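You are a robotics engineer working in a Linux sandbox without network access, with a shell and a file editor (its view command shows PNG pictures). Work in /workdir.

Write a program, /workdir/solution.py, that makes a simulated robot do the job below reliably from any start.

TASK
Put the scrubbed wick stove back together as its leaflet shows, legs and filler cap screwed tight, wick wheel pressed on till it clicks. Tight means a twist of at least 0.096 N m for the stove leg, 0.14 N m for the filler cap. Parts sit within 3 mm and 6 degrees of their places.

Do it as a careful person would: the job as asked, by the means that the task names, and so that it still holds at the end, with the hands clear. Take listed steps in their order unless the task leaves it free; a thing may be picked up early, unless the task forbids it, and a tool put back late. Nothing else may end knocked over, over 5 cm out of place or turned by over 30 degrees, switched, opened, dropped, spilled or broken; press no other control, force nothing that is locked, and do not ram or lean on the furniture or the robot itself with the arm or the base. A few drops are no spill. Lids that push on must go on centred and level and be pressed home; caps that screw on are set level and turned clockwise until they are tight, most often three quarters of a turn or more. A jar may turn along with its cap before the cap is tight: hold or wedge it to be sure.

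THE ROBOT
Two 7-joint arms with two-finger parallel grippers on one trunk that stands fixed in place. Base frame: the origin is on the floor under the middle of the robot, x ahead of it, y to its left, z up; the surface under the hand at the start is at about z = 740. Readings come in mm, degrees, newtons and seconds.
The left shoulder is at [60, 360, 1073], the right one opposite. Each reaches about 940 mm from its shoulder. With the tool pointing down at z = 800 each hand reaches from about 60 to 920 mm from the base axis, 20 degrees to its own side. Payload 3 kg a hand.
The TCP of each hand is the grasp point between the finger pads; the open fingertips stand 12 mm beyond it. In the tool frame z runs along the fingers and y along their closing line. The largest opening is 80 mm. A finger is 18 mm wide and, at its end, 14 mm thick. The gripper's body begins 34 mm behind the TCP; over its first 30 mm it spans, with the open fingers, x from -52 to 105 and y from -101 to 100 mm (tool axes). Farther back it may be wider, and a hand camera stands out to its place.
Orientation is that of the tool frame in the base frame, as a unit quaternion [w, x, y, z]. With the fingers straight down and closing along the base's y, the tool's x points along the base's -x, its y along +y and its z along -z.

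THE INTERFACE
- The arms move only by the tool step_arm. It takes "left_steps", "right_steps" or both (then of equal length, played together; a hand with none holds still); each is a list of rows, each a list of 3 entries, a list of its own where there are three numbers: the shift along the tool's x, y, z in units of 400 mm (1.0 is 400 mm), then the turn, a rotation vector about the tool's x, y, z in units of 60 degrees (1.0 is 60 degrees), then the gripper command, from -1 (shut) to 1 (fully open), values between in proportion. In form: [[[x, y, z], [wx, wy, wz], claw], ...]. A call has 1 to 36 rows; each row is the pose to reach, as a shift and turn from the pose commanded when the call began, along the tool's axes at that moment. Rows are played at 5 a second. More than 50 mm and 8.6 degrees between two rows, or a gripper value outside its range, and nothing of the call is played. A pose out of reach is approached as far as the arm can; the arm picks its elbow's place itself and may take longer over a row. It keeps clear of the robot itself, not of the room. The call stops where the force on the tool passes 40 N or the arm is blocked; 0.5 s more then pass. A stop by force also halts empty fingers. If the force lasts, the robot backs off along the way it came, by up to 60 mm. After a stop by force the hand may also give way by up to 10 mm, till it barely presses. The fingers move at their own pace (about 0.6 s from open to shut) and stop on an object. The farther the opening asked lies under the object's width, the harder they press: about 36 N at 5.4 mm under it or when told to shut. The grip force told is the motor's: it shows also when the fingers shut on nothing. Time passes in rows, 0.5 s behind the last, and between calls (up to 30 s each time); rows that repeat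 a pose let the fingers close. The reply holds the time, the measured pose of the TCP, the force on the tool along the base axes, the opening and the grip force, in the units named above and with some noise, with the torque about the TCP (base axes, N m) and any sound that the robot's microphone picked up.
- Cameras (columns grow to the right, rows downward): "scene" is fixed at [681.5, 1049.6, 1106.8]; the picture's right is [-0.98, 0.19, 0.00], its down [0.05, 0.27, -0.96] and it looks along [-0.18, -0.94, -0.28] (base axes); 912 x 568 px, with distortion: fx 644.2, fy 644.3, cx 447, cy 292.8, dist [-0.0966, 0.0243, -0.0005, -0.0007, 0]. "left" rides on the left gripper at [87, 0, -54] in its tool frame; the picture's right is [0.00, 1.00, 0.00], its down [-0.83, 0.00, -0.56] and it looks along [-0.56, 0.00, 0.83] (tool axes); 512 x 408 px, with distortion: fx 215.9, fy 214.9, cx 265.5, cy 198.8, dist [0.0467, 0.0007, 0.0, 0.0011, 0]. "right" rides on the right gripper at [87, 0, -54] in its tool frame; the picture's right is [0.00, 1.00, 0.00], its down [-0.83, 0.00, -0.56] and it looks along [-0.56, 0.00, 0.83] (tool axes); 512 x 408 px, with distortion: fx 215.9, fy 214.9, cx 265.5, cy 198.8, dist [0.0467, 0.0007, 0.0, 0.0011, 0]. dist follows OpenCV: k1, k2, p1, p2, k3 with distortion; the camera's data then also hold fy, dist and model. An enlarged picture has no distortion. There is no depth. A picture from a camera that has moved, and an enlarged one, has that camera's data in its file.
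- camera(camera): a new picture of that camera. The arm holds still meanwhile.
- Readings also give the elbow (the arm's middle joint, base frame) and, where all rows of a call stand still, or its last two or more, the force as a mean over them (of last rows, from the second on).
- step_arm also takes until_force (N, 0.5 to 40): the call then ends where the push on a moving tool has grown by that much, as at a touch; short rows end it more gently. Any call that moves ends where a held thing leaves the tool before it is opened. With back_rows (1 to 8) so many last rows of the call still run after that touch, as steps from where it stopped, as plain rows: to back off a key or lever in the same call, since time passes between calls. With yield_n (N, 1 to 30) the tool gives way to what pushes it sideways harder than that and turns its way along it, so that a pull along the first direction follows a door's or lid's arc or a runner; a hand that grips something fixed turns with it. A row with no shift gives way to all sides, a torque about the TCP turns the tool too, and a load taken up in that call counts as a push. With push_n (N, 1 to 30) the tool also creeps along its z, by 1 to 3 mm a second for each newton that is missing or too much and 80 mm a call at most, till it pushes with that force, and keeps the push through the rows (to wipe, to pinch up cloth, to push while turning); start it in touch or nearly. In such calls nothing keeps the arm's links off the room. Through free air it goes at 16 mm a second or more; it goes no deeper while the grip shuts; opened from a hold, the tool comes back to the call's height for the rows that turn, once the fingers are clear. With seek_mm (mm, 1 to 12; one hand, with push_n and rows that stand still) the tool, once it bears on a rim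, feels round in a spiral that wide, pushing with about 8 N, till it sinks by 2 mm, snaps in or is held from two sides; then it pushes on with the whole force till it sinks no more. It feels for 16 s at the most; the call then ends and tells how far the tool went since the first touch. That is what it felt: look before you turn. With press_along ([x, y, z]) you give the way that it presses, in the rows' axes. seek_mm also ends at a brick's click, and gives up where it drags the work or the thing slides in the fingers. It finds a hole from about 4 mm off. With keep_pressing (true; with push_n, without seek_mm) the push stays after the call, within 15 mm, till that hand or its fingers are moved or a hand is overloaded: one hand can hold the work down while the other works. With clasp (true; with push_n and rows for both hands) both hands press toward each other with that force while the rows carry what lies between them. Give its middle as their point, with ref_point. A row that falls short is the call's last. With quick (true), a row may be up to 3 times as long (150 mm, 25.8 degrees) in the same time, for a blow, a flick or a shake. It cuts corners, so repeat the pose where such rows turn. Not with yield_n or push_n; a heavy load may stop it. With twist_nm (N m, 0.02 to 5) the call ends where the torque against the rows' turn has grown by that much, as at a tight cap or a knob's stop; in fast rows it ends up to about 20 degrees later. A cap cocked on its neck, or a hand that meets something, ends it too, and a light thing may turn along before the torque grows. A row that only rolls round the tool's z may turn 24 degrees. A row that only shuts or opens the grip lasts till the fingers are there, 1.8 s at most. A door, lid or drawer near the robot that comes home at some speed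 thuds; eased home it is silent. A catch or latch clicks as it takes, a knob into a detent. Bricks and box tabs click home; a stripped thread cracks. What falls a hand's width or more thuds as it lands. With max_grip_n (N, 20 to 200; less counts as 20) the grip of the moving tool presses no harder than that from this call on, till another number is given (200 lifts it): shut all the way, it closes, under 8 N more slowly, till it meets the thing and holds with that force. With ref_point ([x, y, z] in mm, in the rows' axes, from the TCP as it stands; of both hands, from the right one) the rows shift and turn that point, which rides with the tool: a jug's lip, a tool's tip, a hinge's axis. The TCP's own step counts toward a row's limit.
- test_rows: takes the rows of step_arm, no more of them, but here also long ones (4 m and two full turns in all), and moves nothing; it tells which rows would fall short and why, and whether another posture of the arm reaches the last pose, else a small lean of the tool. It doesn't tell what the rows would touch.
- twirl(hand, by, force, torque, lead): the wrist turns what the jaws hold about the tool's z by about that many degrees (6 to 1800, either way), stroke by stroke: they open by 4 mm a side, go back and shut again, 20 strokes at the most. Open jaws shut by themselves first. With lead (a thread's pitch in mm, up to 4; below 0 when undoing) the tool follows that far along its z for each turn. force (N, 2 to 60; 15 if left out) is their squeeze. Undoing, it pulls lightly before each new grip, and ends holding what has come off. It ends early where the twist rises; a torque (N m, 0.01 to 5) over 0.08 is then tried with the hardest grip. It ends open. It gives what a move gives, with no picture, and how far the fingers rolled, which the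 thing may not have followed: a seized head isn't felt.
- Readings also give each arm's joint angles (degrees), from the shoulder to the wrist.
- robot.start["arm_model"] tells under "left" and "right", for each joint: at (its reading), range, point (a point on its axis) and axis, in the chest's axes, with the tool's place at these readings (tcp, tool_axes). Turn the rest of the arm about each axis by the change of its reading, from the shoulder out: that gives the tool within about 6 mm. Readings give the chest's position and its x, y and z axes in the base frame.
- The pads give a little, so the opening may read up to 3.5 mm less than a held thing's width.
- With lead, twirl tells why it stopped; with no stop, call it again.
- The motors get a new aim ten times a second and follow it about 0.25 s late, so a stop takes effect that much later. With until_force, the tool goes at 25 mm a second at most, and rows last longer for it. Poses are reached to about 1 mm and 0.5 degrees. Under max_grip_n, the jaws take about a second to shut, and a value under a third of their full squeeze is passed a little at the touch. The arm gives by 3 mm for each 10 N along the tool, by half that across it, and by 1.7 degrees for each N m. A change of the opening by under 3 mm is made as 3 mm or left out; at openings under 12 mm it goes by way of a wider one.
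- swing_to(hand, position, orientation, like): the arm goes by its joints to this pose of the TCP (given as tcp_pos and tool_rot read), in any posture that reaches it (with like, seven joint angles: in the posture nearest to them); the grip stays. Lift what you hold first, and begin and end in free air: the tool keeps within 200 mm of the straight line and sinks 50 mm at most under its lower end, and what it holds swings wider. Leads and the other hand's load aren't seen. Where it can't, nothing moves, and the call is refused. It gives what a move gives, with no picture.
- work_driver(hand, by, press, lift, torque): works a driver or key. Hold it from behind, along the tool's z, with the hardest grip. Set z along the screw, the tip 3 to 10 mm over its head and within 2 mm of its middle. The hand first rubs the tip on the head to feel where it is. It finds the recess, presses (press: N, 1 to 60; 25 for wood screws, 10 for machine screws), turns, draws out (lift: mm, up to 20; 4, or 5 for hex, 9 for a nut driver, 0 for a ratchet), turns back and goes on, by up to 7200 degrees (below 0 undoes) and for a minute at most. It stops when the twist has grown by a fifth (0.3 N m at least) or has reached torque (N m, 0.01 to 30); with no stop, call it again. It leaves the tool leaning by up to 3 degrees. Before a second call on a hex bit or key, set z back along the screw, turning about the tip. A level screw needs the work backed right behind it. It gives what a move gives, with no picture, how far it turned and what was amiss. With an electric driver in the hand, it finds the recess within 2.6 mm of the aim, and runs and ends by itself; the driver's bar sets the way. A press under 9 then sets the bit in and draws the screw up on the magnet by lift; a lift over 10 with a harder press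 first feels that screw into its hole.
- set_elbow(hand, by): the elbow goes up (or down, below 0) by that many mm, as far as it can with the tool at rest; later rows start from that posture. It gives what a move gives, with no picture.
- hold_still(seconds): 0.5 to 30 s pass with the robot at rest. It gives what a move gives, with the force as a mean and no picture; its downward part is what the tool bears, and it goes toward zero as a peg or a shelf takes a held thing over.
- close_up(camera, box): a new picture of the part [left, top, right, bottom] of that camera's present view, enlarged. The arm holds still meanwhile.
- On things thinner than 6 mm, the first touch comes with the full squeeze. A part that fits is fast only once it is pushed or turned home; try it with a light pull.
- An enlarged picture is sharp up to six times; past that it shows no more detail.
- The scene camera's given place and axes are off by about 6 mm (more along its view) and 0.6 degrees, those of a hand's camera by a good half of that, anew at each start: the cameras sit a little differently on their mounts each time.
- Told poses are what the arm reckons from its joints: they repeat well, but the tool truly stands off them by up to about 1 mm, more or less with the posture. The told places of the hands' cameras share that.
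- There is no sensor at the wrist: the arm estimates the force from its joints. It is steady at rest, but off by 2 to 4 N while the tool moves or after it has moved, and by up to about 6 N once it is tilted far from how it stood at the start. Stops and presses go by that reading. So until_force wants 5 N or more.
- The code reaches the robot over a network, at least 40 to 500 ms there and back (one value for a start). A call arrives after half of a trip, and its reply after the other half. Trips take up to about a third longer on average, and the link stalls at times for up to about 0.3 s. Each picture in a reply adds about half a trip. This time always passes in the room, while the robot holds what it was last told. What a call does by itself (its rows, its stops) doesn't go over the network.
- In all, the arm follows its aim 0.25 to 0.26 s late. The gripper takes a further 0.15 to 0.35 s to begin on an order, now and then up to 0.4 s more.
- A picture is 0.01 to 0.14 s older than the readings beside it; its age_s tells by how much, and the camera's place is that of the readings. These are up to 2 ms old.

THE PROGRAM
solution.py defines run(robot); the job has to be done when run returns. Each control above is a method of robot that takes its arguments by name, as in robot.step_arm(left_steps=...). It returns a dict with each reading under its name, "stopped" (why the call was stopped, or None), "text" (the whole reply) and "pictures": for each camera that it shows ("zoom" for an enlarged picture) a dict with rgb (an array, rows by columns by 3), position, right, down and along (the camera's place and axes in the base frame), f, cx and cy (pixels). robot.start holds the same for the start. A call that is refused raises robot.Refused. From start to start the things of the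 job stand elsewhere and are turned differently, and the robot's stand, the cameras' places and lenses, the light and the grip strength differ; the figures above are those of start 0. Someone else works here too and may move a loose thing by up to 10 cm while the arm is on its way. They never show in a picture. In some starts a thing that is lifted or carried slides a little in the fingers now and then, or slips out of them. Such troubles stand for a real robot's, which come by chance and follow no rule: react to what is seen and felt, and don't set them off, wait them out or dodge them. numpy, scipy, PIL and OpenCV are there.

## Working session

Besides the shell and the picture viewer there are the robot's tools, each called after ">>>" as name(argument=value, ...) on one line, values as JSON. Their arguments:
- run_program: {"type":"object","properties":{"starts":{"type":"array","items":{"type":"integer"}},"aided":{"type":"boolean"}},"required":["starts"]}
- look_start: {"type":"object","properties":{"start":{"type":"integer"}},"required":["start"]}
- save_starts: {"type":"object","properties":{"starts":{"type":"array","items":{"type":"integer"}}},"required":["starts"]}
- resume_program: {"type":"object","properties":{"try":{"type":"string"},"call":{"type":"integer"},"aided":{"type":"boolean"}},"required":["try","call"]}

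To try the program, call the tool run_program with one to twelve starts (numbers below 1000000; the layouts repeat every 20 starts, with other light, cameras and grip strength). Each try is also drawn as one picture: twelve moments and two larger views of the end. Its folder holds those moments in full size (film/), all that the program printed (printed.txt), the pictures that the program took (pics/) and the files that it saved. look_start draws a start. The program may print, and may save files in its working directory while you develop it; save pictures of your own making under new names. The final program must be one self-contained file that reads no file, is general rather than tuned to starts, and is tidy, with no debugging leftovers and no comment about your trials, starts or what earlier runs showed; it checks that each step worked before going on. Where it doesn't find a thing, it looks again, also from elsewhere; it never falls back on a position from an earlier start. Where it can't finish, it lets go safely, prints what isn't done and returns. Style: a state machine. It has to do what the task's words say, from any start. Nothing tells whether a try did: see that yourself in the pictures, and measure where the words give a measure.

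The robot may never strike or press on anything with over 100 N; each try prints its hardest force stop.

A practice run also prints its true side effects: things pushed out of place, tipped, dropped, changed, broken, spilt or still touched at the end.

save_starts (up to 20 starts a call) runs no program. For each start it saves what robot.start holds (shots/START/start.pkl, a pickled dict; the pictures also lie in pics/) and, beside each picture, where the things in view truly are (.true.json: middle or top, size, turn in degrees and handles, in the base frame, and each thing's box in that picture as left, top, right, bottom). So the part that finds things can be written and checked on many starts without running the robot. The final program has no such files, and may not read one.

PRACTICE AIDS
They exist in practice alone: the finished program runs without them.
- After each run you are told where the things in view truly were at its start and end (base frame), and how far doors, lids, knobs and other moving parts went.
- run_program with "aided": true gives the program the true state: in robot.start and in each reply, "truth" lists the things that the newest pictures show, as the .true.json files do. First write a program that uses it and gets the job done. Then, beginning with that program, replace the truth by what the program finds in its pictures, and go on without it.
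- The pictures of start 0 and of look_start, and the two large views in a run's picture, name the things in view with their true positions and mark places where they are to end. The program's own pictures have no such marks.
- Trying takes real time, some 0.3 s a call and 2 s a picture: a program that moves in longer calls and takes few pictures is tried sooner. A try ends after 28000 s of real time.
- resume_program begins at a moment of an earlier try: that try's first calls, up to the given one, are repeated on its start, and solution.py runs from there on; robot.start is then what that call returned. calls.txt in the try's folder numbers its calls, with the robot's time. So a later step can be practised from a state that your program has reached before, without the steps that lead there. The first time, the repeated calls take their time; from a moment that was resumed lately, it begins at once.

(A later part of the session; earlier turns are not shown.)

>>> run_program(starts=[21,23,25,27,28,30,32,35,39])

```text
start 21: the program ran to its end; ended at 83 s after 46 calls; force stops 0; side effects: none; picture: runs/014_start21/film.png
truly, at the start (base frame, mm): brass wick holder middle [328.0, 168.0, 760.0], turned 158.0 degrees; brass wick holder middle [361.0, 161.0, 770.0], turned 97.0 degrees; brass wick holder middle [326.0, 273.0, 760.0], turned -153.0 degrees; brass wick holder middle [343.0, 219.0, 770.0], turned 47.0 degrees; brass wick holder middle [411.0, 93.0, 770.0], turned -176.0 degrees; brass wick holder middle [383.0, 344.0, 760.0], turned -60.0 degrees; wick trough middle [425.0, -305.0, 762.0], turned -90.0 degrees; narrow flame sleeve middle [656.0, -137.0, 785.0], turned 8.0 degrees; wide flame sleeve middle [675.0,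 34.0, 786.0], turned -164.0 degrees; chimney jacket middle [625.0, -250.0, 798.0], turned -90.0 degrees; flame spreader middle [378.0, -415.0, 762.0], turned -178.0 degrees; stove top plate middle [595.0, 259.0, 757.0], turned -90.0 degrees; pot stand middle [685.0, -470.0, 766.0], turned -13.0 degrees; fuel strainer middle [350.0, -540.0, 761.0], turned 38.0 degrees; stove leg middle [395.0, 200.0, 823.0], turned -90.0 degrees; stove leg middle [395.0, 250.0, 823.0], turned -90.0 degrees
truly, at the end (base frame, mm): brass wick holder middle [328.0, 168.0, 760.0], turned 158.0 degrees; brass wick holder middle [361.0, 161.0, 770.0], turned 97.0 degrees; brass wick holder middle [326.0, 273.0, 760.0], turned -153.0 degrees; brass wick holder middle [343.0, 219.0, 770.0], turned 47.0 degrees; brass wick holder middle [411.0, 93.0, 770.0], turned -176.0 degrees; brass wick holder middle [383.0, 344.0, 760.0], turned -60.0 degrees; wick trough middle [425.0, -305.0, 762.0], turned -90.0 degrees; narrow flame sleeve middle [656.0, -137.0, 785.0], turned 8.0 degrees; wide flame sleeve middle [675.0, 34.0, 786.0], turned -164.0 degrees; chimney jacket middle [625.0, -250.0, 798.0], turned -90.0 degrees; flame spreader middle [378.0, -415.0, 762.0], turned -178.0 degrees; stove top plate middle [595.0, 259.0, 757.0], turned -90.0 degrees; pot stand middle [685.0, -470.0, 766.0], turned -13.0 degrees; fuel strainer middle [350.0, -540.0, 761.0], turned 38.0 degrees; stove leg middle [395.0, 200.0, 823.0], turned -90.0 degrees; stove leg middle [395.0, 250.0, 823.0], turned -90.0 degrees
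left [ 455.67 -105.05  750.63] 0.11 [1.0, 0.99, 0.99, 1.0]
right [ 455.9  -104.1   750.44] -0.22 [1.0, 1.0, 0.99, 1.0]

start 23: the program ran to its end; ended at 86 s after 46 calls; force stops 0; side effects: none; picture: runs/014_start23/film.png
truly, at the start (base frame, mm): brass wick holder middle [373.0, 123.0, 770.0], turned 14.0 degrees; brass wick holder middle [317.0, 218.0, 746.0], turned 94.0 degrees; brass wick holder middle [365.0, 223.0, 770.0], turned -147.0 degrees; brass wick holder middle [353.0, 166.0, 770.0], turned 52.0 degrees; brass wick holder middle [326.0, 120.0, 760.0], turned 171.0 degrees; brass wick holder middle [358.0, 397.0, 760.0], turned 98.0 degrees; wick trough middle [362.0, -291.0, 762.0], turned 165.0 degrees; narrow flame sleeve middle [623.0, -52.0, 785.0], turned -144.0 degrees; wide flame sleeve middle [642.0, 84.0, 786.0], turned 174.0 degrees; chimney jacket middle [648.0, -220.0, 798.0], turned 70.0 degrees; flame spreader middle [416.0, -503.0, 760.0], turned 21.0 degrees; stove top plate middle [599.0, 265.0, 757.0], turned -90.0 degrees; pot stand middle [648.0, -467.0, 765.0], turned 45.0 degrees; fuel strainer middle [488.0, -504.0, 751.0], turned -94.0 degrees; stove leg middle [395.0, 250.0, 823.0], turned -90.0 degrees; stove leg middle [395.0, 300.0, 823.0], turned -90.0 degrees
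truly, at the end (base frame, mm): brass wick holder middle [373.0, 123.0, 770.0], turned 14.0 degrees; brass wick holder middle [317.0, 218.0, 746.0], turned 94.0 degrees; brass wick holder middle [365.0, 223.0, 770.0], turned -147.0 degrees; brass wick holder middle [353.0, 166.0, 770.0], turned 52.0 degrees; brass wick holder middle [326.0, 120.0, 760.0], turned 171.0 degrees; brass wick holder middle [358.0, 397.0, 760.0], turned 98.0 degrees; wick trough middle [362.0, -291.0, 762.0], turned 165.0 degrees; narrow flame sleeve middle [623.0, -52.0, 785.0], turned -144.0 degrees; wide flame sleeve middle [642.0, 84.0, 786.0], turned 174.0 degrees; chimney jacket middle [648.0, -220.0, 798.0], turned 70.0 degrees; flame spreader middle [416.0, -503.0, 760.0], turned 21.0 degrees; stove top plate middle [599.0, 265.0, 757.0], turned -90.0 degrees; pot stand middle [648.0, -467.0, 765.0], turned 45.0 degrees; fuel strainer middle [488.0, -504.0, 751.0], turned -94.0 degrees; stove leg middle [395.0, 250.0, 823.0], turned -90.0 degrees; stove leg middle [395.0, 300.0, 823.0], turned -90.0 degrees
left [454.15 -54.95 748.96] 0.02 [1.0, 1.0, 0.98, 1.0]
right [454.9  -54.74 749.88] 0.14 [1.0, 0.99, 0.98, 1.0]

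start 25: the program crashed; ended at 42 s after 26 calls; force stops 0; side effects: none; picture: runs/014_start25/film.png
truly, at the start (base frame, mm): brass wick holder middle [679.0, 271.0, 770.0], turned -165.0 degrees; brass wick holder middle [651.0, 242.0, 770.0], turned -90.0 degrees; brass wick holder middle [603.0, 476.0, 770.0], turned -5.0 degrees; brass wick holder middle [630.0, 191.0, 770.0], turned 127.0 degrees; brass wick holder middle [507.0, 403.0, 770.0], turned -84.0 degrees; brass wick holder middle [688.0, 212.0, 770.0], turned -97.0 degrees; wick trough middle [575.0, -155.0, 762.0], turned -90.0 degrees; narrow flame sleeve middle [868.0, 19.0, 781.0], turned -87.0 degrees; wide flame sleeve middle [777.0, 244.0, 786.0], turned -172.0 degrees; chimney jacket middle [795.0, -100.0, 798.0], turned -94.0 degrees; flame spreader middle [589.0, -286.0, 762.0], turned 120.0 degrees; stove top plate middle [790.0, 435.0, 757.0], turned -89.0 degrees; pot stand middle [761.0, -288.0, 766.0], turned -176.0 degrees; fuel strainer middle [633.0, -408.0, 751.0], turned 106.0 degrees; stove leg middle [545.0, 350.0, 823.0], turned -90.0 degrees; stove leg middle [545.0, 400.0, 823.0], turned -90.0 degrees
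truly, at the end (base frame, mm): brass wick holder middle [679.0, 271.0, 770.0], turned -165.0 degrees; brass wick holder middle [651.0, 242.0, 770.0], turned -90.0 degrees; brass wick holder middle [603.0, 476.0, 770.0], turned -5.0 degrees; brass wick holder middle [630.0, 191.0, 770.0], turned 127.0 degrees; brass wick holder middle [507.0, 403.0, 770.0], turned -84.0 degrees; brass wick holder middle [688.0, 212.0, 770.0], turned -97.0 degrees; wick trough middle [575.0, -155.0, 762.0], turned -90.0 degrees; narrow flame sleeve middle [868.0, 19.0, 781.0], turned -87.0 degrees; wide flame sleeve middle [777.0, 244.0, 786.0], turned -172.0 degrees; chimney jacket middle [795.0, -100.0, 798.0], turned -94.0 degrees; flame spreader middle [589.0, -286.0, 762.0], turned 120.0 degrees; stove top plate middle [790.0, 435.0, 757.0], turned -89.0 degrees; pot stand middle [761.0, -288.0, 766.0], turned -176.0 degrees; fuel strainer middle [633.0, -408.0, 751.0], turned 106.0 degrees; stove leg middle [545.0, 350.0, 823.0], turned -90.0 degrees; stove leg middle [545.0, 400.0, 823.0], turned -90.0 degrees
left [605.    45.71 749.88] 0.15 [1.0, 0.99, 0.98, 1.0]
Traceback (most recent call last):
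  File "solution.py", line 917, in run
    T,out['cal'+a.side]=calibrate(a,c); out['tank'+a.side]=T; c=apply(T,EZ*52)
                        ~~~~~~~~~^^^^^
  File "solution.py", line 898, in calibrate
    arm.go(arm.aimed(centre, distance, yaw * arm.sign, pitch))
    ~~~~~~^^^^^^^^^^^^^^^^^^^^^^^^^^^^^^^^^^^^^^^^^^^^^^^^^^^^
  File "solution.py", line 840, in go
    raise Trouble(f"the {self.side} arm fell short")
<run_path>.Trouble: the right arm fell short

start 27: the program ran to its end; ended at 68 s after 46 calls; force stops 0; side effects: none; picture: runs/014_start27/film.png
truly, at the start (base frame, mm): brass wick holder middle [378.0, 177.0, 760.0], turned -127.0 degrees; brass wick holder middle [366.0, 148.0, 746.0], turned 88.0 degrees; brass wick holder middle [491.0, 282.0, 770.0], turned -39.0 degrees; brass wick holder middle [474.0, 339.0, 770.0], turned 164.0 degrees; brass wick holder middle [519.0, 221.0, 770.0], turned 8.0 degrees; brass wick holder middle [589.0, 75.0, 770.0], turned -77.0 degrees; wick trough middle [475.0, -255.0, 762.0], turned -90.0 degrees; narrow flame sleeve middle [698.0, -60.0, 785.0], turned -90.0 degrees; wide flame sleeve middle [704.0, 50.0, 786.0], turned 65.0 degrees; chimney jacket middle [731.0, -188.0, 798.0], turned 5.0 degrees; flame spreader middle [445.0, -380.0, 762.0], turned -90.0 degrees; stove top plate middle [627.0, 354.0, 757.0], turned 176.0 degrees; pot stand middle [716.0, -430.0, 766.0], turned -73.0 degrees; fuel strainer middle [587.0, -482.0, 761.0], turned 86.0 degrees; stove leg middle [445.0, 250.0, 823.0], turned -90.0 degrees; stove leg middle [445.0, 300.0, 823.0], turned -90.0 degrees
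truly, at the end (base frame, mm): brass wick holder middle [378.0, 177.0, 760.0], turned -127.0 degrees; brass wick holder middle [366.0, 148.0, 746.0], turned 88.0 degrees; brass wick holder middle [491.0, 282.0, 770.0], turned -39.0 degrees; brass wick holder middle [474.0, 339.0, 770.0], turned 164.0 degrees; brass wick holder middle [519.0, 221.0, 770.0], turned 8.0 degrees; brass wick holder middle [589.0, 75.0, 770.0], turned -77.0 degrees; wick trough middle [475.0, -255.0, 762.0], turned -90.0 degrees; narrow flame sleeve middle [698.0, -60.0, 785.0], turned -90.0 degrees; wide flame sleeve middle [704.0, 50.0, 786.0], turned 65.0 degrees; chimney jacket middle [731.0, -188.0, 798.0], turned 5.0 degrees; flame spreader middle [445.0, -380.0, 762.0], turned -90.0 degrees; stove top plate middle [627.0, 354.0, 757.0], turned 176.0 degrees; pot stand middle [716.0, -430.0, 766.0], turned -73.0 degrees; fuel strainer middle [587.0, -482.0, 761.0], turned 86.0 degrees; stove leg middle [445.0, 250.0, 823.0], turned -90.0 degrees; stove leg middle [445.0, 300.0, 823.0], turned -90.0 degrees
left [504.83 -54.45 749.14] 0.06 [1.0, 0.99, 0.99, 1.0]
right [504.89 -54.82 749.65] 0.04 [1.0, 1.0, 0.99, 1.0]

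start 28: the program ran to its end; ended at 68 s after 46 calls; force stops 0; side effects: none; picture: runs/014_start28/film.png
truly, at the start (base frame, mm): brass wick holder middle [478.0, 210.0, 770.0], turned 72.0 degrees; brass wick holder middle [379.0, 319.0, 760.0], turned -173.0 degrees; brass wick holder middle [554.0, 133.0, 770.0], turned 49.0 degrees; brass wick holder middle [406.0, 144.0, 770.0], turned -42.0 degrees; brass wick holder middle [405.0, 261.0, 770.0], turned -145.0 degrees; brass wick holder middle [440.0, 410.0, 746.0], turned 180.0 degrees; wick trough middle [475.0, -255.0, 762.0], turned -90.0 degrees; narrow flame sleeve middle [763.0, -64.0, 783.0], turned 117.0 degrees; wide flame sleeve middle [678.0, 73.0, 786.0], turned -90.0 degrees; chimney jacket middle [675.0, -200.0, 798.0], turned -90.0 degrees; flame spreader middle [377.0, -493.0, 759.0], turned -6.0 degrees; stove top plate middle [632.0, 267.0, 757.0], turned -90.0 degrees; pot stand middle [701.0, -436.0, 766.0], turned -58.0 degrees; fuel strainer middle [513.0, -508.0, 751.0], turned 172.0 degrees; stove leg middle [445.0, 250.0, 823.0], turned -90.0 degrees; stove leg middle [445.0, 300.0, 823.0], turned -90.0 degrees
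truly, at the end (base frame, mm): brass wick holder middle [478.0, 210.0, 770.0], turned 72.0 degrees; brass wick holder middle [379.0, 319.0, 760.0], turned -173.0 degrees; brass wick holder middle [554.0, 133.0, 770.0], turned 49.0 degrees; brass wick holder middle [406.0, 144.0, 770.0], turned -42.0 degrees; brass wick holder middle [405.0, 261.0, 770.0], turned -145.0 degrees; brass wick holder middle [440.0, 410.0, 746.0], turned 180.0 degrees; wick trough middle [475.0, -255.0, 762.0], turned -90.0 degrees; narrow flame sleeve middle [763.0, -64.0, 783.0], turned 117.0 degrees; wide flame sleeve middle [678.0, 73.0, 786.0], turned -90.0 degrees; chimney jacket middle [675.0, -200.0, 798.0], turned -90.0 degrees; flame spreader middle [377.0, -493.0, 759.0], turned -6.0 degrees; stove top plate middle [632.0, 267.0, 757.0], turned -90.0 degrees; pot stand middle [701.0, -436.0, 766.0], turned -58.0 degrees; fuel strainer middle [513.0, -508.0, 751.0], turned 172.0 degrees; stove leg middle [445.0, 250.0, 823.0], turned -90.0 degrees; stove leg middle [445.0, 300.0, 823.0], turned -90.0 degrees
left [504.95 -55.05 749.58] -0.16 [1.0, 1.0, 0.99, 1.0]
right [505.18 -54.17 749.85] -0.13 [1.0, 0.99, 0.99, 1.0]

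start 30: the program ran to its end; ended at 76 s after 46 calls; force stops 0; side effects: none; picture: runs/014_start30/film.png
truly, at the start (base frame, mm): brass wick holder middle [545.0, 505.0, 746.0], turned 0.0 degrees; brass wick holder middle [427.0, 317.0, 760.0], turned -110.0 degrees; brass wick holder middle [545.0, 299.0, 770.0], turned -96.0 degrees; brass wick holder middle [540.0, 328.0, 770.0], turned -47.0 degrees; brass wick holder middle [446.0, 195.0, 770.0], turned -33.0 degrees; brass wick holder middle [428.0, 427.0, 760.0], turned 65.0 degrees; wick trough middle [525.0, -155.0, 762.0], turned -90.0 degrees; narrow flame sleeve middle [789.0, 48.0, 785.0], turned 173.0 degrees; wide flame sleeve middle [728.0, 173.0, 786.0], turned -90.0 degrees; chimney jacket middle [725.0, -100.0, 798.0], turned -90.0 degrees; flame spreader middle [530.0, -300.0, 762.0], turned -87.0 degrees; stove top plate middle [702.0, 360.0, 757.0], turned 100.0 degrees; pot stand middle [788.0, -311.0, 766.0], turned 37.0 degrees; fuel strainer middle [456.0, -406.0, 751.0], turned 162.0 degrees; stove leg middle [495.0, 350.0, 823.0], turned -90.0 degrees; stove leg middle [495.0, 400.0, 823.0], turned -90.0 degrees
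truly, at the end (base frame, mm): brass wick holder middle [545.0, 505.0, 746.0], turned 0.0 degrees; brass wick holder middle [427.0, 317.0, 760.0], turned -110.0 degrees; brass wick holder middle [545.0, 299.0, 770.0], turned -96.0 degrees; brass wick holder middle [540.0, 328.0, 770.0], turned -47.0 degrees; brass wick holder middle [446.0, 195.0, 770.0], turned -33.0 degrees; brass wick holder middle [428.0, 427.0, 760.0], turned 65.0 degrees; wick trough middle [525.0, -155.0, 762.0], turned -90.0 degrees; narrow flame sleeve middle [789.0, 48.0, 785.0], turned 173.0 degrees; wide flame sleeve middle [728.0, 173.0, 786.0], turned -90.0 degrees; chimney jacket middle [725.0, -100.0, 798.0], turned -90.0 degrees; flame spreader middle [530.0, -300.0, 762.0], turned -87.0 degrees; stove top plate middle [702.0, 360.0, 757.0], turned 100.0 degrees; pot stand middle [788.0, -311.0, 766.0], turned 37.0 degrees; fuel strainer middle [456.0, -406.0, 751.0], turned 162.0 degrees; stove leg middle [495.0, 350.0, 823.0], turned -90.0 degrees; stove leg middle [495.0, 400.0, 823.0], turned -90.0 degrees
left [555.14  45.37 750.98] -0.17 [1.0, 0.99, 0.84, 1.0]
right [555.03  44.84 750.15] 0.33 [1.0, 0.99, 0.98, 1.0]

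start 32: the program ran to its end; ended at 72 s after 46 calls; force stops 0; side effects: none; picture: runs/014_start32/film.png
truly, at the start (base frame, mm): brass wick holder middle [395.0, 263.0, 770.0], turned 60.0 degrees; brass wick holder middle [405.0, 331.0, 770.0], turned 39.0 degrees; brass wick holder middle [498.0, 245.0, 770.0], turned -26.0 degrees; brass wick holder middle [405.0, 158.0, 770.0], turned 117.0 degrees; brass wick holder middle [507.0, 170.0, 770.0], turned -128.0 degrees; brass wick holder middle [463.0, 238.0, 770.0], turned -168.0 degrees; wick trough middle [475.0, -205.0, 762.0], turned -90.0 degrees; narrow flame sleeve middle [727.0, -34.0, 785.0], turned 116.0 degrees; wide flame sleeve middle [729.0, 125.0, 786.0], turned 67.0 degrees; chimney jacket middle [675.0, -150.0, 798.0], turned -90.0 degrees; flame spreader middle [383.0, -330.0, 760.0], turned 36.0 degrees; stove top plate middle [632.0, 317.0, 757.0], turned -90.0 degrees; pot stand middle [686.0, -406.0, 766.0], turned 27.0 degrees; fuel strainer middle [385.0, -464.0, 750.0], turned 0.0 degrees; stove leg middle [445.0, 300.0, 823.0], turned -90.0 degrees; stove leg middle [445.0, 350.0, 823.0], turned -90.0 degrees
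truly, at the end (base frame, mm): brass wick holder middle [395.0, 263.0, 770.0], turned 60.0 degrees; brass wick holder middle [405.0, 331.0, 770.0], turned 39.0 degrees; brass wick holder middle [498.0, 245.0, 770.0], turned -26.0 degrees; brass wick holder middle [405.0, 158.0, 770.0], turned 117.0 degrees; brass wick holder middle [507.0, 170.0, 770.0], turned -128.0 degrees; brass wick holder middle [463.0, 238.0, 770.0], turned -168.0 degrees; wick trough middle [475.0, -205.0, 762.0], turned -90.0 degrees; narrow flame sleeve middle [727.0, -34.0, 785.0], turned 116.0 degrees; wide flame sleeve middle [729.0, 125.0, 786.0], turned 67.0 degrees; chimney jacket middle [675.0, -150.0, 798.0], turned -90.0 degrees; flame spreader middle [383.0, -330.0, 760.0], turned 36.0 degrees; stove top plate middle [632.0, 317.0, 757.0], turned -90.0 degrees; pot stand middle [686.0, -406.0, 766.0], turned 27.0 degrees; fuel strainer middle [385.0, -464.0, 750.0], turned 0.0 degrees; stove leg middle [445.0, 300.0, 823.0], turned -90.0 degrees; stove leg middle [445.0, 350.0, 823.0], turned -90.0 degrees
left [504.19  -5.23 748.6 ] 0.44 [1.0, 0.99, 0.99, 1.0]
right [505.15  -4.48 750.44] -0.09 [1.0, 0.99, 0.99, 1.0]

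start 35: the program ran to its end; ended at 72 s after 46 calls; force stops 0; side effects: none; picture: runs/014_start35/film.png
truly, at the start (base frame, mm): brass wick holder middle [497.0, 180.0, 770.0], turned 166.0 degrees; brass wick holder middle [458.0, 71.0, 770.0], turned 139.0 degrees; brass wick holder middle [352.0, 216.0, 770.0], turned -56.0 degrees; brass wick holder middle [539.0, 125.0, 770.0], turned 74.0 degrees; brass wick holder middle [365.0, 358.0, 770.0], turned -11.0 degrees; brass wick holder middle [425.0, 344.0, 770.0], turned 164.0 degrees; wick trough middle [478.0, -301.0, 762.0], turned 10.0 degrees; narrow flame sleeve middle [617.0, -75.0, 785.0], turned -40.0 degrees; wide flame sleeve middle [637.0, 92.0, 786.0], turned 93.0 degrees; chimney jacket middle [625.0, -200.0, 798.0], turned -90.0 degrees; flame spreader middle [324.0, -382.0, 758.0], turned 89.0 degrees; stove top plate middle [665.0, 319.0, 757.0], turned -155.0 degrees; pot stand middle [667.0, -441.0, 766.0], turned 175.0 degrees; fuel strainer middle [489.0, -406.0, 761.0], turned -98.0 degrees; stove leg middle [395.0, 250.0, 823.0], turned -90.0 degrees; stove leg middle [395.0, 300.0, 823.0], turned -90.0 degrees
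truly, at the end (base frame, mm): brass wick holder middle [497.0, 180.0, 770.0], turned 166.0 degrees; brass wick holder middle [458.0, 71.0, 770.0], turned 139.0 degrees; brass wick holder middle [352.0, 216.0, 770.0], turned -56.0 degrees; brass wick holder middle [539.0, 125.0, 770.0], turned 74.0 degrees; brass wick holder middle [365.0, 358.0, 770.0], turned -11.0 degrees; brass wick holder middle [425.0, 344.0, 770.0], turned 164.0 degrees; wick trough middle [478.0, -301.0, 762.0], turned 10.0 degrees; narrow flame sleeve middle [617.0, -75.0, 785.0], turned -40.0 degrees; wide flame sleeve middle [637.0, 92.0, 786.0], turned 93.0 degrees; chimney jacket middle [625.0, -200.0, 798.0], turned -90.0 degrees; flame spreader middle [324.0, -382.0, 758.0], turned 89.0 degrees; stove top plate middle [665.0, 319.0, 757.0], turned -155.0 degrees; pot stand middle [667.0, -441.0, 766.0], turned 175.0 degrees; fuel strainer middle [489.0, -406.0, 761.0], turned -98.0 degrees; stove leg middle [395.0, 250.0, 823.0], turned -90.0 degrees; stove leg middle [395.0, 300.0, 823.0], turned -90.0 degrees
left [454.88 -54.82 749.36] -0.26 [1.0, 0.99, 0.99, 1.0]
right [454.44 -54.9  750.15] -0.08 [1.0, 0.98, 0.96, 0.99]

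start 39: the program ran to its end; ended at 71 s after 46 calls; force stops 0; side effects: none; picture: runs/014_start39/film.png
truly, at the start (base frame, mm): brass wick holder middle [359.0, 231.0, 770.0], turned 174.0 degrees; brass wick holder middle [333.0, 98.0, 760.0], turned -55.0 degrees; brass wick holder middle [359.0, 259.0, 770.0], turned 10.0 degrees; brass wick holder middle [317.0, 382.0, 746.0], turned -89.0 degrees; brass wick holder middle [444.0, 261.0, 770.0], turned -45.0 degrees; brass wick holder middle [496.0, 115.0, 770.0], turned 96.0 degrees; wick trough middle [425.0, -255.0, 762.0], turned -90.0 degrees; narrow flame sleeve middle [697.0, -54.0, 785.0], turned -139.0 degrees; wide flame sleeve middle [628.0, 73.0, 786.0], turned -90.0 degrees; chimney jacket middle [651.0, -201.0, 798.0], turned -157.0 degrees; flame spreader middle [363.0, -392.0, 762.0], turned 67.0 degrees; stove top plate middle [636.0, 340.0, 757.0], turned -68.0 degrees; pot stand middle [661.0, -457.0, 765.0], turned -116.0 degrees; fuel strainer middle [406.0, -505.0, 751.0], turned 157.0 degrees; stove leg middle [395.0, 250.0, 823.0], turned -90.0 degrees; stove leg middle [395.0, 300.0, 823.0], turned -90.0 degrees
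truly, at the end (base frame, mm): brass wick holder middle [359.0, 231.0, 770.0], turned 174.0 degrees; brass wick holder middle [333.0, 98.0, 760.0], turned -55.0 degrees; brass wick holder middle [359.0, 259.0, 770.0], turned 10.0 degrees; brass wick holder middle [317.0, 382.0, 746.0], turned -89.0 degrees; brass wick holder middle [444.0, 261.0, 770.0], turned -45.0 degrees; brass wick holder middle [496.0, 115.0, 770.0], turned 96.0 degrees; wick trough middle [425.0, -255.0, 762.0], turned -90.0 degrees; narrow flame sleeve middle [697.0, -54.0, 785.0], turned -139.0 degrees; wide flame sleeve middle [628.0, 73.0, 786.0], turned -90.0 degrees; chimney jacket middle [651.0, -201.0, 798.0], turned -157.0 degrees; flame spreader middle [363.0, -392.0, 762.0], turned 67.0 degrees; stove top plate middle [636.0, 340.0, 757.0], turned -68.0 degrees; pot stand middle [661.0, -457.0, 765.0], turned -116.0 degrees; fuel strainer middle [406.0, -505.0, 751.0], turned 157.0 degrees; stove leg middle [395.0, 250.0, 823.0], turned -90.0 degrees; stove leg middle [395.0, 300.0, 823.0], turned -90.0 degrees
left [455.24 -54.96 750.39] 0.12 [1.0, 0.99, 0.99, 1.0]
right [455.21 -54.89 750.18] 0.05 [1.0, 0.99, 0.99, 1.0]
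```

```bash
cd /workdir; ls; ls src dev runs; wc -l src/*.py; cat src/10_geometry.py src/20_parts.py
```

```text
dev
pics
runs
shots
solution.py
src
start0
dev:
base.py
collect.py
d6.pkl
exp1.py
exp2.py
exp_head.py
lib.py
m6.pkl
meas.py
mont.py
show.py
sv
t1.py
t2.py
t3.py
t4.py
t5.py
t6.py
t7.py
t8.py
t9.py
tsearch.py

runs:
002_start1
003_start0
004_start0
005_start0
006_start0
007_start0
007_start5
008_start1
008_start10
008_start2
008_start3
008_start4
008_start6
008_start7
008_start8
008_start9
009_start11
009_start12
009_start13
009_start14
009_start15
009_start16
009_start17
009_start18
009_start19
010_start0
011_start0
012_start0
013_start0
014_start21
014_start23
014_start25
014_start27
014_start28
014_start30
014_start32
014_start35
014_start39

src:
10_geometry.py
20_parts.py
30_vision.py
32_bench.py
35_kinematics.py
40_arm.py
  100 src/10_geometry.py
  173 src/20_parts.py
  254 src/30_vision.py
  183 src/32_bench.py
   54 src/35_kinematics.py
  126 src/40_arm.py
  890 total
"""Reassembles a wick stove in the order of its leaflet.

Each hand camera is calibrated on the tank.  A state machine then takes the parts one by one:
find, pick, measure in the hand, seat, fasten, verify.  All parts are bodies of revolution, so one
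model (a few tubes and their edges) serves for finding, measuring and collision checks.
Units are mm, degrees and newtons; poses are 4 x 4 matrices in the base frame.
"""
from dataclasses import dataclass, field
from enum import Enum, auto
from itertools import product

import cv2
import numpy as np
from scipy import ndimage, signal
from scipy.spatial.transform import Rotation

# ------------------------------------------------------------------------------------- geometry

EX, EY, EZ = np.eye(3)


def unit(v):
    return np.asarray(v, float) / (np.linalg.norm(v) + 1e-12)


def pose(shift=(0, 0, 0), turn=(0, 0, 0)):
    """Pose from a position and a rotation vector."""
    T = np.eye(4)
    T[:3, :3] = cv2.Rodrigues(np.radians(np.asarray(turn, float)))[0]
    T[:3, 3] = shift
    return T


def spin(angle):
    return pose(turn=EZ * angle)


def inverse(T):
    out = np.eye(4)
    out[:3, :3] = T[:3, :3].T
    out[:3, 3] = -T[:3, :3].T @ T[:3, 3]
    return out


def apply(T, points):
    return np.asarray(points, float) @ T[:3, :3].T + T[:3, 3]


def turn_of(T):
    return Rotation.from_matrix(T[:3, :3]).as_rotvec(degrees=True)


def raised(T, height):
    return pose(EZ * height) @ T


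def placed(T, position):
    out = T.copy()
    out[:3, 3] = position
    return out


def turned(T, turn, about):
    """T turned by a rotation vector of the base frame about a point."""
    return pose(about, turn) @ pose(-np.asarray(about, float)) @ T


def swing(a, b):
    """The shortest rotation vector that takes direction a to direction b."""
    normal = np.cross(a, b)
    if np.linalg.norm(normal) < 1e-6:
        normal = np.cross(a, EX if abs(a[0]) < 0.9 else EY)
    return unit(normal) * angle_between(a, b)


def angle_between(a, b):
    return float(np.degrees(np.arccos(np.clip(unit(a) @ unit(b), -1, 1))))


def heading(v):
    return float(np.degrees(np.arctan2(v[1], v[0])))


def wrap(angle, period=360):
    return (angle + period / 2) % period - period / 2


def polar(radius, angle):
    return radius * np.cos(np.radians(angle)), radius * np.sin(np.radians(angle))


def hand_pose(position, yaw=0.0, pitch=0.0):
    """Fingers down and camera toward the robot, then pitched (above 0 lifts the camera) and yawed."""
    return pose(position, EZ * yaw) @ pose(turn=EY * (180 + pitch))



def yaw_of(T):
    """The yaw of a hand's pose, whichever way it leans."""
    return np.degrees(np.arctan2(-T[..., 1, 0] - T[..., 0, 1], T[..., 1, 1] - T[..., 0, 0]))


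# ---------------------------------------------------------------------------------------- parts


def circle(x, y, z, radius, count):
    angles = np.arange(count) * 360 / count
    return np.column_stack([*polar(radius, angles), 0 * angles]) + (x, y, z)


@dataclass(eq=False)
class Shape:
    """A body in its own frame: origin in the middle of its foot, z along its axis."""
    tubes: list                                 # solid: x, y, bottom, top, inner and outer radius
    rings: list                                 # circular edges: x, y, z, radius
    walls: list = field(default_factory=list)   # cylinder outlines: x, y, bottom, top, radius
    lines: list = field(default_factory=list)   # straight edges: two end points
    paint: list = field(default_factory=list)   # circles that show its colour: z, radius

    def __post_init__(self):
        self.tubes = np.array(self.tubes, float)
        self.height = self.tubes[:, 3].max()
        self.radius = (np.hypot(self.tubes[:, 0], self.tubes[:, 1]) + self.tubes[:, 5]).max()
        self.middle = EZ * self.height / 2
        points, tangents = [], []
        for x, y, z, r in self.rings:
            spokes = circle(0, 0, 0, 1, int(np.clip(2 * r + 20, 24, 120)))
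            points.append(r * spokes + (x, y, z))
            tangents.append(np.cross(EZ, spokes))
        for a, b in self.lines:
            points.append(np.linspace(a, b, 10))
            tangents.append(np.tile(unit(np.subtract(b, a)), (10, 1)))
        self.points, self.tangents = np.vstack(points), np.vstack(tangents)
        self.painted = np.vstack([np.zeros((0, 3))] + [circle(0, 0, z, r, 10 if r else 1) for z, r in self.paint])
        self.hull = np.vstack([circle(x, y, z, outer, 16 if outer > 5 else 1)
                               for x, y, z0, z1, _, outer in self.tubes for z in (z0, z1)])
        self.surface = np.vstack([circle(x, y, z, r, int(9 * r) + 1) for x, y, z0, z1, inner, outer in self.tubes
                                  for r, z in self.section(z0, z1, inner, outer)])

    @staticmethod
    def section(z0, z1, inner, outer):
        """Radii and heights, under a millimetre apart, round the section of a tube."""
        radii, heights = (np.linspace(a, b, int((b - a) / 0.7) + 2) for a, b in ((inner, outer), (z0, z1)))
        return [*product(radii, (z0, z1)), *product([outer], heights)]

    def edges(self, eye):
        """Points and tangents of the edges that can be seen from eye."""
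        points, tangents = [self.points], [self.tangents]
        for x, y, z0, z1, r in self.walls:
            reach = np.hypot(eye[0] - x, eye[1] - y)
            if reach > r * 1.05:
                z = np.linspace(z0, z1, int(np.clip((z1 - z0) / 2, 4, 20)))
                for side in (-1, 1):
                    dx, dy = polar(r, heading(eye[:2] - (x, y)) + side * np.degrees(np.arccos(r / reach)))
                    points.append(np.stack([x + dx + 0 * z, y + dy + 0 * z, z], 1))
                    tangents.append(np.tile(EZ, (len(z), 1)))
        points, tangents = np.vstack(points), np.vstack(tangents)
        seen = ~self.hides(points, eye)
        return points[seen], tangents[seen]

    def hides(self, points, eye, skin=0.3):
        """Whether the body lies between each point and eye."""
        x, y, z0, z1, inner, outer = self.tubes.T[:, :, None]
        dx, dy, dz = (eye - points).T
        dz = np.where(abs(dz) < 1e-6, 1e-6, dz)
        px, py = points[:, 0] - x, points[:, 1] - y
        enter, leave = (z0 + skin - points[:, 2]) / dz, (z1 - skin - points[:, 2]) / dz
        t0, t1 = np.clip(np.minimum(enter, leave), 0, 1), np.clip(np.maximum(enter, leave), 0, 1)
        nearest = np.clip(-(px * dx + py * dy) / (dx * dx + dy * dy + 1e-9), t0, t1)
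        r0, r1, least = (np.hypot(px + t * dx, py + t * dy) for t in (t0, t1, nearest))
        meets_wall = (np.maximum(r0, r1) > inner + skin) | (inner == 0)
        return ((t1 > t0) & (least < outer - skin) & meets_wall).any(0)


def sleeve_shape(inner, outer, height):
    return Shape(tubes=[(0, 0, 0, height, inner, outer)],
                 rings=[(0, 0, z, r) for z in (0, height) for r in (inner, outer)],
                 walls=[(0, 0, 2, height - 2, outer)], paint=[(height * k, inner) for k in (0.25, 0.7)])


@dataclass(eq=False)
class Kind:
    """What is known of a sort of part."""
    name: str
    shape: Shape
    tint: str
    tilts: tuple = (0,)         # how it may rest, in degrees from upright
    period: float = 0           # the yaw after which it looks the same; 0 if it is round


MAT_THICKNESS = 10.0
TANK_TOP = 52.0
WICK_TUBES = [polar(37, 30 + 60 * k) for k in range(6)]
STUDS = [polar(90, 120 * k) for k in range(3)]
NECK = polar(83, 180)
SPINDLE = polar(84, -60)

TANK = Kind("tank", Shape(
    tubes=[(0, 0, 0, TANK_TOP - 3, 0, 104.5), (0, 0, 0, TANK_TOP, 0, 100), (*NECK, TANK_TOP, 66, 8.5, 11),
           (*SPINDLE, TANK_TOP, 56, 0, 7), (*SPINDLE, TANK_TOP, 67, 0, 3)]
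    + [(*c, TANK_TOP, 72, 6.5, 9.15) for c in WICK_TUBES] + [(*c, TANK_TOP, 63, 0, 2.8) for c in STUDS],
    rings=[(*NECK, 66.1, 10.95)] + [(*c, 72, 9.15) for c in WICK_TUBES]), "green")
SOCKET = Kind("socket on the mat", Shape(
    tubes=[(0, 0, 0, 10, 7, 10)], rings=[(0, 0, 10, 7), (0, 0, 10, 10)], paint=[(6, 3)]), "grey")

STRAINER = Kind("fuel strainer", Shape(
    tubes=[(0, 0, 0, 11.6, 0, 7.4), (0, 0, 11.6, 22.3, 6.7, 10.73)],
    rings=[(0, 0, 22.3, 6.7), (0, 0, 21.5, 10.7), (0, 0, 11.6, 10.7), (0, 0, 0.3, 7)],
    walls=[(0, 0, 12, 21, 10.73), (0, 0, 1, 11, 7.4)], paint=[(4, 0), (8, 0), (17, 8)]),
    "blue", tilts=(0, 20, 73, 95, 180))
WHEEL = Kind("wick wheel", Shape(
    tubes=[(0, 0, 0, 4.5, 0, 6.8), (0, 0, 4.5, 18, 0, 12.8), (0, 0, 18, 19.5, 0, 11)],
    rings=[(0, 0, 19.5, 11), (0, 0, 18, 12.8), (0, 0, 4.5, 12.8), (0, 0, 0, 6.8)],
    walls=[(0, 0, 5, 17.5, 12.8), (0, 0, 0.5, 4, 6.8)], paint=[(2, 0), (7, 10), (16, 10)]),
    "black", tilts=(0, 30, 60, 90, 155, 180))
CAP = Kind("filler cap", Shape(
    tubes=[(0, 0, 0, 23, 0, 15.55), (0, 0, 23, 24, 0, 14.7)],
    rings=[(0, 0, 24, 14.7), (0, 0, 0, 15.3)], walls=[(0, 0, 2, 22, 15.7)], paint=[(4, 12), (20, 12)]),
    "red", tilts=(0, 25, 90))
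HOLDER = Kind("wick holder", Shape(
    tubes=[(0, 0, 0, 34, 0, 6), (0, 0, 34, 40, 0, 4.2)],
    rings=[(0, 0, 40, 4.2), (0, 0, 34, 6), (0, 0, 0, 6)], walls=[(0, 0, 1, 33, 6)],
    paint=[(z, 0) for z in range(3, 30, 4)]), "brass", tilts=(0, 75, 90, 105))
TROUGH = Kind("wick trough", Shape(
    tubes=[(0, 0, 0, 4.3, 19, 64.2), (0, 0, 0, 12.5, 51.6, 53.4), (0, 0, 0, 14, 19, 24.3),
           (0, 0, 0, 24.4, 18.9, 21.9)],
    rings=[(0, 0, 4.3, 64.2), (0, 0, 12.5, 51.6), (0, 0, 12.5, 53.4), (0, 0, 24.4, 18.9), (0, 0, 24.4, 21.9)]
    + [(*c, 4.4, 6.9) for c in WICK_TUBES], paint=[(4.3, 47), (4.3, 60)]), "steel", period=60)
LEG = Kind("leg", Shape(
    tubes=[(0, 0, 0, 135.2, 0, 8.94), (0, 0, 135.2, 146, 0, 3.86)],
    rings=[(0, 0, 135.2, 8.3), (0, 0, 135.2, 3.86), (0, 0, 146, 2.7)],
    walls=[(0, 0, 100, 134, 8.94), (0, 0, 136, 143, 3.86)], paint=[(135, 6)] + [(z, 0) for z in range(5, 120, 6)]),
    "steel", tilts=(0, 90))
NARROW_SLEEVE = Kind("narrow sleeve", sleeve_shape(26, 28.5, 70), "grey", tilts=(0, 18, 90))
WIDE_SLEEVE = Kind("wide sleeve", sleeve_shape(46.5, 49, 72), "grey", tilts=(0, 10))
JACKET = Kind("jacket", sleeve_shape(56.4, 58.9, 96.3), "green", tilts=(0, 8))
SPREADER = Kind("flame spreader", Shape(
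    tubes=[(0, 0, 0, 7.6, 0, 24), (0, 0, 7.6, 10, 0, 31), (0, 0, 10, 25, 0, 7)],
    rings=[(0, 0, 7.6, 31), (0, 0, 10, 31), (0, 0, 25, 6.3)], walls=[(0, 0, 11, 24, 7)],
    paint=[(10, 14), (10, 27)]), "brass", tilts=(0, 20))
PLATE = Kind("top plate", Shape(
    tubes=[(0, 0, 0, 2.7, 61.25, 106.8), (0, 0, 0, 14.6, 104.3, 106.8), (0, 0, 0, 7, 61.25, 64)],
    rings=[(0, 0, z, 106.8) for z in (0, 14.6)] + [(0, 0, z, 61.25) for z in (0, 7)]
    + [(*c, 2.7, 4.9) for c in STUDS], paint=[(3, 67), (3, 100)]), "black", period=120)
STAND = Kind("pot stand", Shape(
    tubes=[(0, 0, 0, 14.6, 68, 74.5)]
    + [(*polar(r, 60 * k), 14.6, 32, 0, 4) for k in range(6) for r in range(41, 92, 7)],
    rings=[(0, 0, z, r) for z in (0, 14.6) for r in (68, 74.5)],
    lines=[apply(spin(60 * k), [(40, y, 32), (90, y, 32)]) for k in range(6) for y in (-3, 3)],
    paint=[(8, 71)]), "black", period=60)

STOCK = {PLATE: 1, JACKET: 1, STAND: 1, TROUGH: 1, WIDE_SLEEVE: 1, NARROW_SLEEVE: 1, SPREADER: 1,
         CAP: 1, STRAINER: 1, LEG: 3, WHEEL: 1, HOLDER: 6, SOCKET: 6}


@dataclass(eq=False)
class Thing:
    kind: Kind
    pose: np.ndarray
    likeness: float = 0.0       # how well the pictures confirmed it
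    seated: bool = False

    @property
    def shape(self):
        return self.kind.shape

    @property
    def middle(self):
        return apply(self.pose, self.shape.middle)

    @property
    def tilt(self):
        return angle_between(self.pose[:3, 2], EZ)
```

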